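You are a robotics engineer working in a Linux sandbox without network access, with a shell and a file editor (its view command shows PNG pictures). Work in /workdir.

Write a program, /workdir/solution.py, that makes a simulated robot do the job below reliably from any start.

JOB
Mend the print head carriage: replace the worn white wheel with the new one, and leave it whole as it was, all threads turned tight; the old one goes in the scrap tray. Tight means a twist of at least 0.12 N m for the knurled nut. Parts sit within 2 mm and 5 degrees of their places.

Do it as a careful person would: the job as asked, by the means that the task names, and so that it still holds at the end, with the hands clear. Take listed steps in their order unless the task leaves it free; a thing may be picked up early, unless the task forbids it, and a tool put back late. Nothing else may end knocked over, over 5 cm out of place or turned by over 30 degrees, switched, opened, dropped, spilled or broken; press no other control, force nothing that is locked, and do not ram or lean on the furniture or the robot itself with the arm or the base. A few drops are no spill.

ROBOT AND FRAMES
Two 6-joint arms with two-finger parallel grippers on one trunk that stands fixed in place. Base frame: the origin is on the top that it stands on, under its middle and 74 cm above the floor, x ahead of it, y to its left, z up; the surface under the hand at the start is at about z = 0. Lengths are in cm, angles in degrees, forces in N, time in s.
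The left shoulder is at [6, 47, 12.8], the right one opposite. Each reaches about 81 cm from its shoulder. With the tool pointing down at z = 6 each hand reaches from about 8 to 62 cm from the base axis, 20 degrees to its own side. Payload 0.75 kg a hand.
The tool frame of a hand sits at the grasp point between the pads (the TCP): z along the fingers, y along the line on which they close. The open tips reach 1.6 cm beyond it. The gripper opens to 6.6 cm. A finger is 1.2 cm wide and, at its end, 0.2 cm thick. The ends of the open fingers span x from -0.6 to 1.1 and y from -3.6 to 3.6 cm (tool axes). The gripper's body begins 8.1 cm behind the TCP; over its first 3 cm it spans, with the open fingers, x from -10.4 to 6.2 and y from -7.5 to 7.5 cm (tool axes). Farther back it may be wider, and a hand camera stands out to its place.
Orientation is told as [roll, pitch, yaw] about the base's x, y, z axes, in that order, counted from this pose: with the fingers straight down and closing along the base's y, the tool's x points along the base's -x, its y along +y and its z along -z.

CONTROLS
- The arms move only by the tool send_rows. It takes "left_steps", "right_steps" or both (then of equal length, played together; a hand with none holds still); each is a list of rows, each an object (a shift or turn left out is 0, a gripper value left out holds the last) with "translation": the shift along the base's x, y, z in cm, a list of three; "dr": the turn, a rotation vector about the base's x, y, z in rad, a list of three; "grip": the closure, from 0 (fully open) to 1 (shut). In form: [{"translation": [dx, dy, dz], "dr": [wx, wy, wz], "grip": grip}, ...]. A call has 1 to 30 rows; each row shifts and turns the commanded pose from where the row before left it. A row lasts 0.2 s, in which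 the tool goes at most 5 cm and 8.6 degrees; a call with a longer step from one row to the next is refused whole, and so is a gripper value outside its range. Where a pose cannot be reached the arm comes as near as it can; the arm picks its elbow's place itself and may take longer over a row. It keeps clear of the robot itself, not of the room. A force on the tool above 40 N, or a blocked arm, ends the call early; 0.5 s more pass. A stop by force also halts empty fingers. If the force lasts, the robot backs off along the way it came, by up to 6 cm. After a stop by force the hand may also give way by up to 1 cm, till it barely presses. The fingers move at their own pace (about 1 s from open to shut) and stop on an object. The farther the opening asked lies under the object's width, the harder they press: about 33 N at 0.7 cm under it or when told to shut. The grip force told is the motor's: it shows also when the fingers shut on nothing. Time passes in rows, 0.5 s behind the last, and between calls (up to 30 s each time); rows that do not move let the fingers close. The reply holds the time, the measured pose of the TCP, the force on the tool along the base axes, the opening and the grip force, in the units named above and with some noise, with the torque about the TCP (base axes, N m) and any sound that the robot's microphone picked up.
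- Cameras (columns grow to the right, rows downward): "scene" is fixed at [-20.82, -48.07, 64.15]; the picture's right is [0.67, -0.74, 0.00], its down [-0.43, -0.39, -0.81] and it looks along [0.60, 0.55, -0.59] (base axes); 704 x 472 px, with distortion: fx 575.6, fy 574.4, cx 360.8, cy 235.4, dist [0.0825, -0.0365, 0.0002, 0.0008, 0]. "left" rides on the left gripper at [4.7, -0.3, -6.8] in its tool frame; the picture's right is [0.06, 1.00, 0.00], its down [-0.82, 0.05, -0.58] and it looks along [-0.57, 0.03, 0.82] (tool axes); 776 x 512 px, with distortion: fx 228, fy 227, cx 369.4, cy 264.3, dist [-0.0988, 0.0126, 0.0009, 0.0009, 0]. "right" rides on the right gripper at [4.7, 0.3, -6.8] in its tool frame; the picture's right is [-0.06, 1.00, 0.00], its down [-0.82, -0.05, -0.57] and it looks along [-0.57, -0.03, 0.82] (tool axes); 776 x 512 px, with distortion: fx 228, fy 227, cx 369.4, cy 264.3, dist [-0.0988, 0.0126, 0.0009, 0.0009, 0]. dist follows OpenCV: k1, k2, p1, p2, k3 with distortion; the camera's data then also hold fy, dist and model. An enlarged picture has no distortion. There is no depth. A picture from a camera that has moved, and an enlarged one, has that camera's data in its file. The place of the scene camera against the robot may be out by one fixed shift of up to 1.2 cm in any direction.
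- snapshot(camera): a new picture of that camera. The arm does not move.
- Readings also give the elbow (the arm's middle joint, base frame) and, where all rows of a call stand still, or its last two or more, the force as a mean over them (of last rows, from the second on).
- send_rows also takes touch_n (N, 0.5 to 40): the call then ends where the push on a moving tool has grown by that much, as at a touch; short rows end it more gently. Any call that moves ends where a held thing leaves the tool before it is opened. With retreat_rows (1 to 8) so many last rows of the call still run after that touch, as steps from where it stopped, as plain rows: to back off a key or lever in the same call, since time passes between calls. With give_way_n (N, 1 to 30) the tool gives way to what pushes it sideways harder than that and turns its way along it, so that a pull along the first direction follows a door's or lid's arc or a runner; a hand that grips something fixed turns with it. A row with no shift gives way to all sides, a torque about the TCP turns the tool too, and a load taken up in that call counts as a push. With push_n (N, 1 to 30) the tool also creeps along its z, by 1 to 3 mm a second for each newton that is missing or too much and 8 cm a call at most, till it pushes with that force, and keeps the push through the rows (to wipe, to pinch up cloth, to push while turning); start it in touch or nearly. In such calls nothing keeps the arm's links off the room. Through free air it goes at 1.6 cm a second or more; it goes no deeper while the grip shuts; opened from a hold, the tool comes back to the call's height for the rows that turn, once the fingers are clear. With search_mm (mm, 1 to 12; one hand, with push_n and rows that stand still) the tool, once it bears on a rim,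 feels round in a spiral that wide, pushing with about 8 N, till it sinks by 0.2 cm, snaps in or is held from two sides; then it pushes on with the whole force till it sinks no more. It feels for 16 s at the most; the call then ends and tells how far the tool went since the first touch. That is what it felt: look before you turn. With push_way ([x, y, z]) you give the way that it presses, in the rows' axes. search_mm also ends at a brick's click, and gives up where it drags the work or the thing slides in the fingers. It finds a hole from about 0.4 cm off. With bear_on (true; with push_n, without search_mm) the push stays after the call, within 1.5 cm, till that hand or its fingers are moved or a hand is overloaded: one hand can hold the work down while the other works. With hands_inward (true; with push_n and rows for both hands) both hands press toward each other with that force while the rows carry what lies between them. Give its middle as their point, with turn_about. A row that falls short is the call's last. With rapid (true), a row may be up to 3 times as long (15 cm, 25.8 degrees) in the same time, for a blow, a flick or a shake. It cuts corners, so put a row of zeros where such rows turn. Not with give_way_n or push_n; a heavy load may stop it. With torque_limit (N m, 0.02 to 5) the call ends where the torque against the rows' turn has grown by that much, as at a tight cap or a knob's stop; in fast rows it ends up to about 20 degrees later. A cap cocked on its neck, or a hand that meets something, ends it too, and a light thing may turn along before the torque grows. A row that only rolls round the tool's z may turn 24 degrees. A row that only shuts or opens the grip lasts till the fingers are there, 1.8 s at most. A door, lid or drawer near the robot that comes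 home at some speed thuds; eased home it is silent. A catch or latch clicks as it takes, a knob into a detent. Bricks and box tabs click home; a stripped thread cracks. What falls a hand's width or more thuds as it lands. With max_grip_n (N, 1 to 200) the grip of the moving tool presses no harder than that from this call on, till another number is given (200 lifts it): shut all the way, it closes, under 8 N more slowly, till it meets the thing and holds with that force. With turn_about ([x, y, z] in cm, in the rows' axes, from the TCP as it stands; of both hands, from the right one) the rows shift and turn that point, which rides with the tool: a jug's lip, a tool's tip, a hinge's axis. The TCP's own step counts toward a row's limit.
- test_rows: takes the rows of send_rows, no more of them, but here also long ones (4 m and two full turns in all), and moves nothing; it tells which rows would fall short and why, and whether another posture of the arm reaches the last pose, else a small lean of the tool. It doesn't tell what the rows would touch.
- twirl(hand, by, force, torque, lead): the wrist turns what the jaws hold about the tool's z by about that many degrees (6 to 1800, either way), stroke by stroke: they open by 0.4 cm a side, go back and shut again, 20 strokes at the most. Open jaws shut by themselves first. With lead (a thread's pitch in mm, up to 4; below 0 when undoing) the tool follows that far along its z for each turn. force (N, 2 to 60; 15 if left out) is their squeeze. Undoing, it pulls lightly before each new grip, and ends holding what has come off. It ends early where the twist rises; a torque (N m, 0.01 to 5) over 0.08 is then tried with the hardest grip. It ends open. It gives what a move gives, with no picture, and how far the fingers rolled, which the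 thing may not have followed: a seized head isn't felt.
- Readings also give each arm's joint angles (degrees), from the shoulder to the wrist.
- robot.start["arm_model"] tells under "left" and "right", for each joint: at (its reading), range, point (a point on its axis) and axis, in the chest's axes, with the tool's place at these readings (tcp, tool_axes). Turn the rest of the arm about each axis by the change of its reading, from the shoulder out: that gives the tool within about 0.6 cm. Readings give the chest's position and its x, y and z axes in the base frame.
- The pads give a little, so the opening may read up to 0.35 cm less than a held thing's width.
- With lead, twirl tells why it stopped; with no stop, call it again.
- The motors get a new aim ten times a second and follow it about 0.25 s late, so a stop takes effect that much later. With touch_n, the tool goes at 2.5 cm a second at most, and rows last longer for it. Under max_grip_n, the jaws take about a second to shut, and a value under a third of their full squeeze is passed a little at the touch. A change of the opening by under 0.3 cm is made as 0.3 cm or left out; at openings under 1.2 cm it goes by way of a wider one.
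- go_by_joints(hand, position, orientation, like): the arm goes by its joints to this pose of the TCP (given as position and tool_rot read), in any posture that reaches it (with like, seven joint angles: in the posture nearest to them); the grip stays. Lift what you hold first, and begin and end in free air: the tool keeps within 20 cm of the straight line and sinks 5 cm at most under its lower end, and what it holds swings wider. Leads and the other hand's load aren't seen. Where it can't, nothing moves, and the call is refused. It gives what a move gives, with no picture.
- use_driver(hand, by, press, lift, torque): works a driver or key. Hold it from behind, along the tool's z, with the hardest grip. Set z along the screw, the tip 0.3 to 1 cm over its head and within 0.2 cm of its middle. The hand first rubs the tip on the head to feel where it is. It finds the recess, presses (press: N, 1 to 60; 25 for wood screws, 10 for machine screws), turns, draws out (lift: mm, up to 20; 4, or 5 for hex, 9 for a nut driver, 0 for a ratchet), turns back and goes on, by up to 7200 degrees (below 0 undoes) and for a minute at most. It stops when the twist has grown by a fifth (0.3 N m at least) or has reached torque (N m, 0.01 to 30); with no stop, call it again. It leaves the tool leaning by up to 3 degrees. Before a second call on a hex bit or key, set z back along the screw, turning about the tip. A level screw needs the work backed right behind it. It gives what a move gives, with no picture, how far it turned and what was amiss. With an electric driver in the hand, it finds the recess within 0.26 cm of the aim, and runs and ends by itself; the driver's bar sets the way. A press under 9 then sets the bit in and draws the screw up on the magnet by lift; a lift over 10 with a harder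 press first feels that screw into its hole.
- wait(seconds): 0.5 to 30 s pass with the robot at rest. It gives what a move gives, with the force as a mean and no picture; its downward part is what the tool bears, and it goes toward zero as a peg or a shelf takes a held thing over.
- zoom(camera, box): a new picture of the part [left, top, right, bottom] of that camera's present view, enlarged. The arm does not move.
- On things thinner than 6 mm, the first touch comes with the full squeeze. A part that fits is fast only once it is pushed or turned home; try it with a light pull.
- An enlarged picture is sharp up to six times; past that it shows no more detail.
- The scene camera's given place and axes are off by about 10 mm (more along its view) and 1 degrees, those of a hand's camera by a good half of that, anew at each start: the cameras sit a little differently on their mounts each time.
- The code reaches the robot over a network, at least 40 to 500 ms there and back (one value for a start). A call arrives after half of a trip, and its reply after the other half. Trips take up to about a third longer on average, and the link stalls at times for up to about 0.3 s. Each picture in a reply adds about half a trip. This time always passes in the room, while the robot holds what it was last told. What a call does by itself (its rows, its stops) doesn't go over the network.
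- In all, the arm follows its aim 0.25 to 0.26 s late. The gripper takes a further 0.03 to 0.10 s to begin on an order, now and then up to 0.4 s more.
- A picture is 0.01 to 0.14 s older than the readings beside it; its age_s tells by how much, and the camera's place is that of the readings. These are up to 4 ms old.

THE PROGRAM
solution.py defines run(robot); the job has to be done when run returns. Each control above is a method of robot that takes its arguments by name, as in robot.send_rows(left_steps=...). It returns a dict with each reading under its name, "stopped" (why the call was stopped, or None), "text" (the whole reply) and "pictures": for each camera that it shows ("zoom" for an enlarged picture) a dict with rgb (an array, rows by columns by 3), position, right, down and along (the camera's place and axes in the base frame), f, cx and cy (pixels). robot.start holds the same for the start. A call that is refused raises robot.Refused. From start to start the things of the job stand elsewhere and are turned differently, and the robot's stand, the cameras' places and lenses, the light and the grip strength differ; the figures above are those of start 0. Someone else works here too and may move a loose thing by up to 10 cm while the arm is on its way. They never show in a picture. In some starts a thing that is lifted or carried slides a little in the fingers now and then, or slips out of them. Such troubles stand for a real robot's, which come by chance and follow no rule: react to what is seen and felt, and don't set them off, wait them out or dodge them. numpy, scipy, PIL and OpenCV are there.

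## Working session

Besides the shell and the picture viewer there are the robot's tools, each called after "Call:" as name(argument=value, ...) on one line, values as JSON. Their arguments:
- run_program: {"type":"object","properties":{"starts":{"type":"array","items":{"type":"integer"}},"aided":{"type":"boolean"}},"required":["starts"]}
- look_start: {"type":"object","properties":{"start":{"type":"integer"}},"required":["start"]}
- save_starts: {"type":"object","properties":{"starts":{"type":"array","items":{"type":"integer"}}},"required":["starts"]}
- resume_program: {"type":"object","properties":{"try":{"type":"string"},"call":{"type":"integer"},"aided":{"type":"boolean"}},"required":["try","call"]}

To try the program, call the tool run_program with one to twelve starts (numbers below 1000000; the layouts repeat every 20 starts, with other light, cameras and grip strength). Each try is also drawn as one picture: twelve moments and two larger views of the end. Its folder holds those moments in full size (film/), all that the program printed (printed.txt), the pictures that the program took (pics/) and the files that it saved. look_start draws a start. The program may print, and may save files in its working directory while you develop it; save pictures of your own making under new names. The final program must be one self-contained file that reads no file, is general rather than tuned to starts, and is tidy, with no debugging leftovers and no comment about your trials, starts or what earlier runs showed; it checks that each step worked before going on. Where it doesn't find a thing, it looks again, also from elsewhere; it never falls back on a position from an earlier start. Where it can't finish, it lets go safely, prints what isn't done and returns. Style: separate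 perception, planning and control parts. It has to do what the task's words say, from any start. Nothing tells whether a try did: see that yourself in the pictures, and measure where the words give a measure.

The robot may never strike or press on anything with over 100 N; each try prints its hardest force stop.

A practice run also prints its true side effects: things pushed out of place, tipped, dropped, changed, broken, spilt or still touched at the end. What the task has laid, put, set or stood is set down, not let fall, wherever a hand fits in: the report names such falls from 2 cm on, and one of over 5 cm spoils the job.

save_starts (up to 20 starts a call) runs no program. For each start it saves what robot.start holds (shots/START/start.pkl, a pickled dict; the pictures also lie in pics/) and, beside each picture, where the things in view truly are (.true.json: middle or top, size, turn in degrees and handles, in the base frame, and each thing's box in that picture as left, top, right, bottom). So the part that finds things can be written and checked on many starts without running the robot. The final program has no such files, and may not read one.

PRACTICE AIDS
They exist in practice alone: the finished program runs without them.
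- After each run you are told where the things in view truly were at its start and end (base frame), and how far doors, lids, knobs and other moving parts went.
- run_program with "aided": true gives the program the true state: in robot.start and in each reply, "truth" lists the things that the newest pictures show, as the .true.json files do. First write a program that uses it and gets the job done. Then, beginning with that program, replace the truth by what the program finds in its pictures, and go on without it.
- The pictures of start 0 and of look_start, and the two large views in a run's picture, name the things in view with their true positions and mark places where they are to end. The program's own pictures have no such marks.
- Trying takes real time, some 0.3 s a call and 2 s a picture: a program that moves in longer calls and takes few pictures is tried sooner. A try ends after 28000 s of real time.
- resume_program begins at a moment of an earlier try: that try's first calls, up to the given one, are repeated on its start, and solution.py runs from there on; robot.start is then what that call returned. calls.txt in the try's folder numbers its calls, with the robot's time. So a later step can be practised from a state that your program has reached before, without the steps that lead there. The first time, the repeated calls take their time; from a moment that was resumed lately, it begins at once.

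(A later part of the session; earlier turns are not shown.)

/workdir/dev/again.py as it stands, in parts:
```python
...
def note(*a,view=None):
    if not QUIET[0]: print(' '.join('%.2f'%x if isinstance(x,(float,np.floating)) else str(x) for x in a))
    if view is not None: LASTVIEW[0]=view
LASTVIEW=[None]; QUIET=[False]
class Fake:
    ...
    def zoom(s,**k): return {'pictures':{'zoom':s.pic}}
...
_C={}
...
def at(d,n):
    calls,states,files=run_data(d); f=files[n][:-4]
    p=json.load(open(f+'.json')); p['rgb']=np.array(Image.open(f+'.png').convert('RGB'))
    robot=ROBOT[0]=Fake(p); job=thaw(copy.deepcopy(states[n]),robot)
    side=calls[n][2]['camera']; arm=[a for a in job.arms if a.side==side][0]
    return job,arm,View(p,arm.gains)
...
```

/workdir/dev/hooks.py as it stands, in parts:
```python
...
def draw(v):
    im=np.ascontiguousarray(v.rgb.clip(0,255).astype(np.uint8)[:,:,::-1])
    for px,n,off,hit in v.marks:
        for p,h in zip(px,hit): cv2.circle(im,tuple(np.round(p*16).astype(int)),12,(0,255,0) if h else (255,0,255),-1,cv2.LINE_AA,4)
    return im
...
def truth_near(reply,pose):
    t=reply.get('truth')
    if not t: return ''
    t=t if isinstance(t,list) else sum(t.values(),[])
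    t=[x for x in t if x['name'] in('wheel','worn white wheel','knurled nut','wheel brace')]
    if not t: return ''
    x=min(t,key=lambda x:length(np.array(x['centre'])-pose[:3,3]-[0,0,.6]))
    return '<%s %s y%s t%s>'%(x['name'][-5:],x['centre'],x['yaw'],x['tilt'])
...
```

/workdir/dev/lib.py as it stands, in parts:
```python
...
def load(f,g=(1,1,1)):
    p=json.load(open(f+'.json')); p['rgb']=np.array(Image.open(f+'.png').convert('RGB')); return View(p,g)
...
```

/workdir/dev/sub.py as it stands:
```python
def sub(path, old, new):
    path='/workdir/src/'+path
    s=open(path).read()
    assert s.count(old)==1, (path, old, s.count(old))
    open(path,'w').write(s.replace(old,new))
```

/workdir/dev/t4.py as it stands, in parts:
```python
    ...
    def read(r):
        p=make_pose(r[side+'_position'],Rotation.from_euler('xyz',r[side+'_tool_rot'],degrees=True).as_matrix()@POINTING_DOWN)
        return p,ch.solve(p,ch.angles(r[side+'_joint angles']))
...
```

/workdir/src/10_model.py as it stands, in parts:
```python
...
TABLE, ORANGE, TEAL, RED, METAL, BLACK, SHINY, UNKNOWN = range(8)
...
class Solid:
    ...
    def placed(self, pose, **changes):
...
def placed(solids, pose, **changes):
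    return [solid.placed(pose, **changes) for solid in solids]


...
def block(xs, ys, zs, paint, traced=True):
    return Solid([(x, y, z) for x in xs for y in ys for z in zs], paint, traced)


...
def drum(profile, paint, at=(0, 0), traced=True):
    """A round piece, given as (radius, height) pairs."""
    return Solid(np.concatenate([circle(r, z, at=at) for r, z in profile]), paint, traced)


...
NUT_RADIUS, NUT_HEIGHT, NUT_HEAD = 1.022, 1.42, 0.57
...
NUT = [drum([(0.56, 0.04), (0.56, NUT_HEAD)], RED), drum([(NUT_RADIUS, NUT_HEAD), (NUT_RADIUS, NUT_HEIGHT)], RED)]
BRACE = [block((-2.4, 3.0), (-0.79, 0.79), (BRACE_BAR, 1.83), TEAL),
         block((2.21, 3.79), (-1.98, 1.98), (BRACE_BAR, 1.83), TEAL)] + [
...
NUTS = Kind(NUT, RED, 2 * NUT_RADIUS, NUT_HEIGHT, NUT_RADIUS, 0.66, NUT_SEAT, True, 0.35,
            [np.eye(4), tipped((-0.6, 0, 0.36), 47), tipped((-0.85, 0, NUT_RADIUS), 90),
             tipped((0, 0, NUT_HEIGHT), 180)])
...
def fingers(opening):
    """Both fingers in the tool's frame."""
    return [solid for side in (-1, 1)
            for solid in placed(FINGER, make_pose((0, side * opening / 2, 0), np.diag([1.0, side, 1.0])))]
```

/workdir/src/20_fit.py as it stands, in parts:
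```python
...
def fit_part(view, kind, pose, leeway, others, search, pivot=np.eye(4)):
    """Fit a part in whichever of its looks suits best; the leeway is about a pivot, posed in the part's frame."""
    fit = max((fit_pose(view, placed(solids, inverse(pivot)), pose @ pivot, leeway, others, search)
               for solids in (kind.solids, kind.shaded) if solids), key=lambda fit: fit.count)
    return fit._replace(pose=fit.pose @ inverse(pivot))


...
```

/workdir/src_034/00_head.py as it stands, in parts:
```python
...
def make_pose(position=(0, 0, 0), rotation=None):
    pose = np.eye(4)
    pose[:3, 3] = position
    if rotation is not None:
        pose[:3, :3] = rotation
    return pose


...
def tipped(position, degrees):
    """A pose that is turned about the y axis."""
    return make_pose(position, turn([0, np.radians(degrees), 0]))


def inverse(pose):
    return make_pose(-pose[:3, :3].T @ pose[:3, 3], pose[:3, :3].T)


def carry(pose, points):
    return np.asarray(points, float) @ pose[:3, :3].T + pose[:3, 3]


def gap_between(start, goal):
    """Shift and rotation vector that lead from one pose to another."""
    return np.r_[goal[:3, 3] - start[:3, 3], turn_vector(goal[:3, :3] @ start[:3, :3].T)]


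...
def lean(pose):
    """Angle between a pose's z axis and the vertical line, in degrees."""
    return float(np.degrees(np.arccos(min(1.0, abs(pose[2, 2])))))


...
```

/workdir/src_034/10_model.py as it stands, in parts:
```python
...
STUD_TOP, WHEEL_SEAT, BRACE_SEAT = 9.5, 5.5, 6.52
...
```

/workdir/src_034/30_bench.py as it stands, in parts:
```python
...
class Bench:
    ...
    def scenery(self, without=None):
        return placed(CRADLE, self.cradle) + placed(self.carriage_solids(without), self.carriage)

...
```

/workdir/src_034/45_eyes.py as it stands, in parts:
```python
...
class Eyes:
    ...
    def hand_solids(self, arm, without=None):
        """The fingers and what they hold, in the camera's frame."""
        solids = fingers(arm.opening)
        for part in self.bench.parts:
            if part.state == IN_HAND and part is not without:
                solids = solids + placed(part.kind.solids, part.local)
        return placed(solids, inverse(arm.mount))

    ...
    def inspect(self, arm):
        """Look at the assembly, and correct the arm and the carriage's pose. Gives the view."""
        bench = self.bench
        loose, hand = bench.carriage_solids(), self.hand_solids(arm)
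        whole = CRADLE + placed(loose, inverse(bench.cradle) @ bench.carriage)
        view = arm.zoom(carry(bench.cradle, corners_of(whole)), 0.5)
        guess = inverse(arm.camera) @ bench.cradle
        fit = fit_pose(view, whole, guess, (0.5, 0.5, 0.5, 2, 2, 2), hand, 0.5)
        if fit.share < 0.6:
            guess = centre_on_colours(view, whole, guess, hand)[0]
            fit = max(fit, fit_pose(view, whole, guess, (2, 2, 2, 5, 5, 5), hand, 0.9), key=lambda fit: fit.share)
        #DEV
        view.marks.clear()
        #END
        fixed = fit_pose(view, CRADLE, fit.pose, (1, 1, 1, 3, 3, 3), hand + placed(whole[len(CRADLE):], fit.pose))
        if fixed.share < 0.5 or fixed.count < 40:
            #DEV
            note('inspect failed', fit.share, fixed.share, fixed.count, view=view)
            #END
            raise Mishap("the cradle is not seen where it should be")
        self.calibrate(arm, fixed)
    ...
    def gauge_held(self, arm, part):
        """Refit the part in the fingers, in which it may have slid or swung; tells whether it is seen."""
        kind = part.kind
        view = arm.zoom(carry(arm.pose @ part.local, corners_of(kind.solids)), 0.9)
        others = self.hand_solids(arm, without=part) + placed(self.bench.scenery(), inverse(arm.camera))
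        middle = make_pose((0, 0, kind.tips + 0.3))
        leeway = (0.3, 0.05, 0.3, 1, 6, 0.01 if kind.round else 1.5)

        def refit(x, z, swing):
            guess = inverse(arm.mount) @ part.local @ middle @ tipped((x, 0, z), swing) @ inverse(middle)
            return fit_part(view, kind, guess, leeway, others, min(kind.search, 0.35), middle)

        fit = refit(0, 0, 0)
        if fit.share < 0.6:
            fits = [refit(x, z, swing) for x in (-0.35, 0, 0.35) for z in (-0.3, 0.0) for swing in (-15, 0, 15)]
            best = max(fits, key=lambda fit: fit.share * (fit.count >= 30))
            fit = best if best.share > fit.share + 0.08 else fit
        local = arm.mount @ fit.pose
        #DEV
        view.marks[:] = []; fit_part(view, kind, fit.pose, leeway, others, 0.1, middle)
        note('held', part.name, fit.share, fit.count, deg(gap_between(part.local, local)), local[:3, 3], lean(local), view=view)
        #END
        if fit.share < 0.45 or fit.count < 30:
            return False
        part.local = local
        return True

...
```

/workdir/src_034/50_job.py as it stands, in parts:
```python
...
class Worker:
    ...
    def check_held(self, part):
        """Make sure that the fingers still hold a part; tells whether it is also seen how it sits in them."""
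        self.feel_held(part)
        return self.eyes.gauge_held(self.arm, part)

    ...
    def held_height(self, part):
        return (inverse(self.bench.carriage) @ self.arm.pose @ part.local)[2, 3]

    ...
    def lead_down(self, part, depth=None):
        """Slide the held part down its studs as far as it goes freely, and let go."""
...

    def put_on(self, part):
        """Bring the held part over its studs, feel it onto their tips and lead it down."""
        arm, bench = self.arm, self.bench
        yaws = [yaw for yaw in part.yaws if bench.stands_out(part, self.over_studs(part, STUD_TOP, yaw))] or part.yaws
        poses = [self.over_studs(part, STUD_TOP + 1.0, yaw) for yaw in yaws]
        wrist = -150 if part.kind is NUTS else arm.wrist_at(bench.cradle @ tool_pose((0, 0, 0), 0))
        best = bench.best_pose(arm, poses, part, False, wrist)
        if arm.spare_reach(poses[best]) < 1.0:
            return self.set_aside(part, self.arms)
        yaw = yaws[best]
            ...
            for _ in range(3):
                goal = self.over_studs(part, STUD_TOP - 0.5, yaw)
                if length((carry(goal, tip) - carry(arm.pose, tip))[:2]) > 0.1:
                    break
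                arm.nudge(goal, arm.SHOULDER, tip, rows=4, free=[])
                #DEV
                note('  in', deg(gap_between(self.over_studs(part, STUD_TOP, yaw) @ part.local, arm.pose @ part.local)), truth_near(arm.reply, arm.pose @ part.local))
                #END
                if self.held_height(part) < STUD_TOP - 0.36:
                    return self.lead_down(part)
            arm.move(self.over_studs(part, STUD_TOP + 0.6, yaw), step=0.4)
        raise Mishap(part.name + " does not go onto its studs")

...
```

```bash
cd /workdir && rm dev/held.pkl && python3 - <<'EOF'
exec(open('/workdir/dev/sub.py').read())
sub('10_model.py','''BRACE = [block((-2.4''','''# From close by, a nut also shows its chamfer, its face and its bore.
NEAR_NUT = [drum(profile, paint) for profile, paint in (
    ([(0.56, 0.04), (0.56, NUT_HEAD)], SHINY), ([(1.03, NUT_HEAD), (1.03, 1.34)], SHINY),
    ([(1.03, 1.34), (0.99, 1.42)], RED), ([(0.99, 1.42), (0.99, 1.422)], SHINY), ([(0.29, 1.422), (0.29, 1.424)], RED))]
BRACE = [block((-2.4''')
sub('45_eyes.py','''        kind = part.kind
        view = arm.zoom(carry(arm.pose @ part.local''','''        kind = NUTS._replace(solids=NEAR_NUT) if part.kind is NUTS else part.kind
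        view = arm.zoom(carry(arm.pose @ part.local''')
EOF
cat > dev/t51.py <<'EOF'
exec(open('/workdir/dev/again.py').read())
from multiprocessing import Pool
import re
def one(d):
    out=[]
    for l in open(d+'/notes.txt').read().splitlines():
        m=re.match(r'(\d+) \d+s held (.*?) (\d\.\d\d) (\d+) \[(.*?)\] \[(.*?)\] (\S+)',l)
        if not m: continue
        job,arm,view=at(d,int(m[1])); part=job.bench.held
        if part is None: continue
        kind=NUTS._replace(solids=NEAR_NUT) if part.kind is NUTS else part.kind
        others=job.eyes.hand_solids(arm,without=part)+placed(job.bench.scenery(),inverse(arm.camera))
        middle=make_pose((0,0,kind.tips+0.3)); leeway=(0.3,0.05,0.3,1,6,0.01 if kind.round else 1.5)
        def refit(x,z,s):
            guess=inverse(arm.mount)@part.local@middle@tipped((x,0,z),s)@inverse(middle)
            f=fit_part(view,kind,guess,leeway,others,min(kind.search,0.35),middle)
            g=gap_between(part.local,arm.mount@f.pose)
            return np.r_[g[0],g[2],np.degrees(g[4]),f.share,f.count]
        out.append((d.split('/')[-1]+'_'+m[1],m[2],lean(part.local),np.array([refit(0,0,0)]+[refit(x,z,s) for x in(-0.35,0,0.35) for z in(-0.3,0) for s in(-15,0,15)])))
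    _C.clear()
    return out
ds=[d for d in sorted(glob.glob('/workdir/runs/0[23]*_start*')) if d.split('/')[-1]>='026' and os.path.exists(d+'/states.z')]
with Pool(2) as p: R=sum(p.map(one,ds,1),[])
print(len(R)); pickle.dump(R,open('/workdir/dev/held_all.pkl','wb'))
EOF
time python3 dev/t51.py
cat > dev/t52.py <<'EOF'
import pickle,numpy as np
np.set_printoptions(precision=2,suppress=True,linewidth=200)
R=pickle.load(open('/workdir/dev/held_all.pkl','rb'))
for key in ('nut','new wheel','worn','brace'):
    S=[r for r in R if key in r[1]]; print(key,len(S),'first share',np.percentile([r[3][0,3] for r in S],[0,2,5,25,50,100]))
    for name,_,ln,F in S:
        a=F[0]; b=F[np.argmax(F[:,4])]; c=F[np.argmax(F[:,3]*(F[:,4]>=30))]
        far=lambda b: abs(a[2]-b[2])>2.5 or np.abs(a[:2]-b[:2]).max()>0.1
        if (far(b) and b[4]>1.04*a[4]) or (far(c) and c[3]>a[3]+0.04): print('  ',name,'%.0f'%ln,'1st',a,'count',b,'share',c)
EOF
python3 dev/t52.py
```

```text
592
nut 352 first share [0.35 0.69 0.81 0.85 0.86 0.92]
   029_start122_1007 12 1st [ -0.14  -0.01  -5.67   0.61 219.  ] count [  0.04   0.04   2.2    0.7  340.  ] share [  0.03   0.03   1.58   0.73 336.  ]
   029_start125_586 0 1st [  0.11  -0.43  -8.81   0.56 271.  ] count [ -0.06  -0.07   1.24   0.87 389.  ] share [ -0.06  -0.07   1.24   0.87 389.  ]
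   030_start142_674 0 1st [ -0.13  -0.18 -13.2    0.35 125.  ] count [ -0.11  -0.02   0.62   0.83 352.  ] share [ -0.11  -0.02   0.62   0.83 352.  ]
   035_start612328_515 0 1st [ -0.04  -0.24  -8.53   0.38 134.  ] count [ -0.06   0.02   1.4    0.83 366.  ] share [ -0.06   0.02   1.4    0.83 366.  ]
new wheel 77 first share [0.7  0.73 0.75 0.83 0.89 0.96]
worn 38 first share [0.73 0.76 0.8  0.83 0.85 0.91]
brace 125 first share [0.64 0.65 0.67 0.71 0.79 0.98]
real	8m6.276s
user	15m57.488s
sys	0m0.838s
```

```bash
cd /workdir && python3 - <<'EOF'
exec(open('/workdir/dev/sub.py').read())
sub('45_eyes.py','''        if fit.share < 0.6:
            fits = [refit(x, z, swing) for x in (-0.35, 0, 0.35) for z in (-0.3, 0.0) for swing in (-15, 0, 15)]
            best = max(fits, key=lambda fit: fit.share * (fit.count >= 30))
            fit = best if best.share > fit.share + 0.08 else fit
''','''        if fit.share < 0.8:
            fits = [refit(x, z, swing) for x in (-0.35, 0, 0.35) for z in (-0.3, 0.0) for swing in (-15, 0, 15)]
            best = max(fits, key=lambda fit: fit.count)
            fit = best if best.count > 1.1 * fit.count else fit
''')
sub('50_job.py','''                if self.held_height(part) < STUD_TOP - 0.36:
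                    return self.lead_down(part)
''','''                if self.held_height(part) < STUD_TOP - 0.36 and self.is_seen_on_tips(part):
                    return self.lead_down(part)
''')
sub('50_job.py','''    def put_on(self, part):
''','''    def is_seen_on_tips(self, part):
        """Whether the held part is upright and down over the studs' tips, rather than pushed back into the fingers."""
        seen = self.check_held(part)
        #DEV
        note('  tips', seen, self.held_height(part) - STUD_TOP, lean(self.arm.pose @ part.local), truth_near(self.arm.reply, self.arm.pose @ part.local))
        #END
        return seen and self.held_height(part) < STUD_TOP - 0.25 and lean(self.arm.pose @ part.local) < 7

    def put_on(self, part):
''')
EOF
cat > dev/t53.py <<'EOF'
exec(open('/workdir/dev/again.py').read())
# the view of the failed try, with the mount taken from a later try of the same start
job,arm,_=at('/workdir/runs/035_start612328',769)
f='/workdir/runs/034_start612328/pics/805_zoom'
p=json.load(open(f+'.json')); p['rgb']=np.array(Image.open(f+'.png').convert('RGB'))
arm.robot.pic=p; part=job.bench.held; print(arm.side,part.local[:3,3],part.tilt)
job.bench.scenery=lambda *a,**k:[]
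print(job.eyes.gauge_held(arm,part),part.local[:3,3],part.tilt)
cv2.imwrite('/workdir/view/a.png',draw(LASTVIEW[0]))
EOF
python3 dev/t53.py; python3 dev/build.py dev
```

```text
left [0.29 0.   1.83] 0.22762807862818188
held nut 3 0.83 373 [ 1.   0.1  0.7  0.1  2.  -0. ] [0.38 0.01 1.9 ] 1.75
True [0.38 0.01 1.9 ] 1.7482801818111438
2086 lines
```

View /workdir/view/a.png

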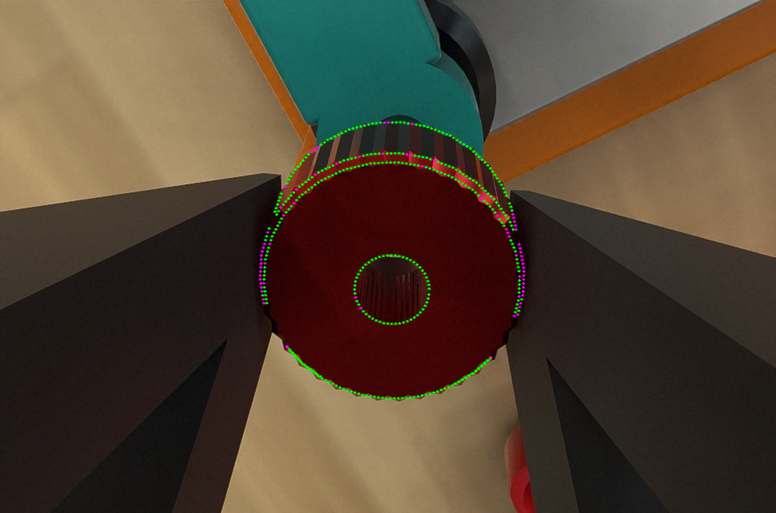

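```bash
cd /workdir && cat > dev/t54.py <<'EOF'
import glob,re
import numpy as np
E=[];S=[]
for d in sorted(glob.glob('/workdir/runs/03*_start*')):
    try: L=open(d+'/notes.txt').read().splitlines()
    except: continue
    for l in L:
        m=re.match(r'(\d+) \d+s examine (nut \d) (\S+) (\d+) ',l)
        if m: E.append((float(m[3]),int(m[4]),d.split('/')[-1],m[1]))
        m=re.match(r'(\d+) \d+s seated (nut \d) (\S+) (\d+) \[(.*?)\]',l)
        if m: S.append((float(m[3]),int(m[4]),d.split('/')[-1],m[1],m[5]))
q=[0,0.5,1,2,5,25,50,100]
print(len(E),np.percentile([e[0] for e in E],q)); print(sorted(E)[:14])
print(len(S),np.percentile([e[0] for e in S],q)); print(sorted(S)[:12])
EOF
python3 dev/t54.py
```

```text
306 [0.53   0.5605 0.5905 0.61   0.65   0.75   0.86   1.    ]
[(0.53, 54, '030_start134', '564'), (0.55, 56, '030_start139', '580'), (0.57, 60, '030_start134', '444'), (0.59, 67, '032_start65288', '593'), (0.6, 62, '032_start426444', '698'), (0.61, 63, '032_start519506', '465'), (0.61, 65, '032_start519506', '732'), (0.61, 67, '032_start765862', '682'), (0.62, 75, '035_start612328', '760'), (0.63, 70, '030_start140', '666'), (0.63, 76, '030_start143', '614'), (0.63, 79, '032_start96949', '571'), (0.64, 68, '030_start138', '500'), (0.64, 71, '030_start134', '698')]
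898 [0.7    0.73   0.77   0.7994 0.83   0.89   0.935  1.    ]
[(0.7, 42, '030_start143', '106', ' 0.   -0.   -0.01'), (0.71, 42, '032_start96949', '125', '-0.01 -0.    0.01'), (0.72, 41, '032_start481300', '107', '0.01 0.   0.01'), (0.72, 48, '032_start855187', '134', '-0.   -0.   -0.01'), (0.73, 40, '030_start143', '34', ' 0.    0.   -0.07'), (0.73, 40, '035_start612328', '34', ' 0.   -0.   -0.02'), (0.75, 42, '032_start78037', '116', ' 0.01  0.   -0.  '), (0.75, 50, '035_start612328', '874', '-0.01 -0.   -0.01'), (0.77, 43, '030_start132', '130', '0.02 0.   0.02'), (0.77, 48, '030_start139', '119', ' 0.01 -0.   -0.  '), (0.77, 68, '032_start125371', '485', '-0.   -0.    0.47'), (0.78, 47, '030_start134', '104', '-0. -0. -0.')]
```

```bash
cd /workdir && python3 - <<'EOF'
import cv2,numpy as np,glob
L=[('030_start134',564),('030_start139',580),('030_start134',444),('032_start65288',593),('032_start426444',698),('032_start519506',465),('032_start519506',732),('032_start765862',682)]
T=[]
for d,n in L:
    im=cv2.imread('/workdir/runs/%s/v%04d_examine.jpg'%(d,n)); g=(im[...,1]>200)&(im[...,0]<80)&(im[...,2]<80)
    y,x=np.argwhere(g).mean(0).astype(int); im=cv2.copyMakeBorder(im,120,120,120,120,cv2.BORDER_CONSTANT)
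    T.append(cv2.resize(im[y:y+240,x:x+240],None,fx=1.4,fy=1.4,interpolation=cv2.INTER_CUBIC))
cv2.imwrite('/workdir/view/a.png',np.vstack([np.hstack(T[:4]),np.hstack(T[4:])]))
EOF
```

```text
<stdin>:6: RuntimeWarning: Mean of empty slice.
numpy/_core/_methods.py:136: RuntimeWarning: invalid value encountered in divide
  ret = um.true_divide(
<stdin>:6: RuntimeWarning: invalid value encountered in cast
Traceback (most recent call last):
  File "<stdin>", line 7, in <module>
cv2.error: OpenCV(4.12.0) /io/opencv/modules/imgproc/src/resize.cpp:4208: error: (-215:Assertion failed) !ssize.empty() in function 'resize'
```

View /workdir/view/a.png

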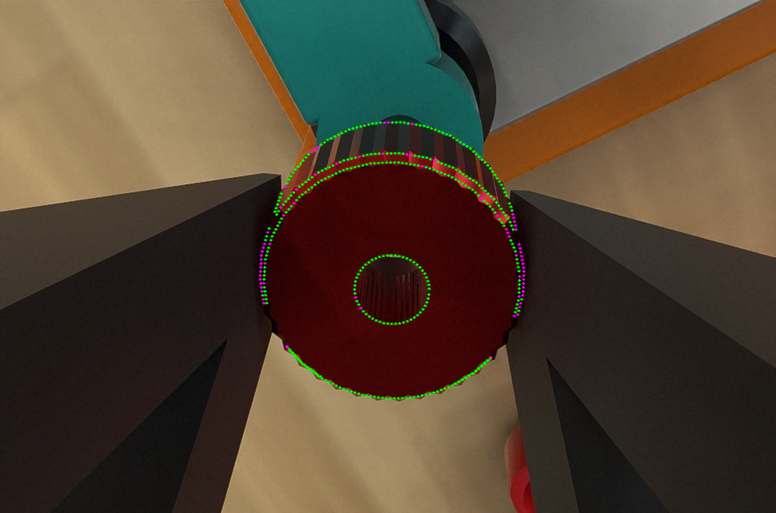

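```bash
cd /workdir && python3 - <<'EOF'
import cv2,numpy as np,glob
L=[('030_start134',564),('030_start139',580),('030_start134',444),('032_start65288',593),('032_start426444',698),('032_start519506',465),('032_start519506',732),('032_start765862',682)]
T=[]
for d,n in L:
    im=cv2.imread('/workdir/runs/%s/v%04d_examine.jpg'%(d,n)).astype(int); g=(im[...,1]-im[...,2]>30)&(im[...,1]-im[...,0]>30)
    y,x=np.median(np.argwhere(g),0).astype(int); im=cv2.copyMakeBorder(im.astype(np.uint8),120,120,120,120,cv2.BORDER_CONSTANT)
    T.append(cv2.resize(im[y:y+240,x:x+240],None,fx=1.4,fy=1.4,interpolation=cv2.INTER_CUBIC))
cv2.imwrite('/workdir/view/b.png',np.vstack([np.hstack(T[:4]),np.hstack(T[4:])]))
EOF
```

```text
(no output)
```

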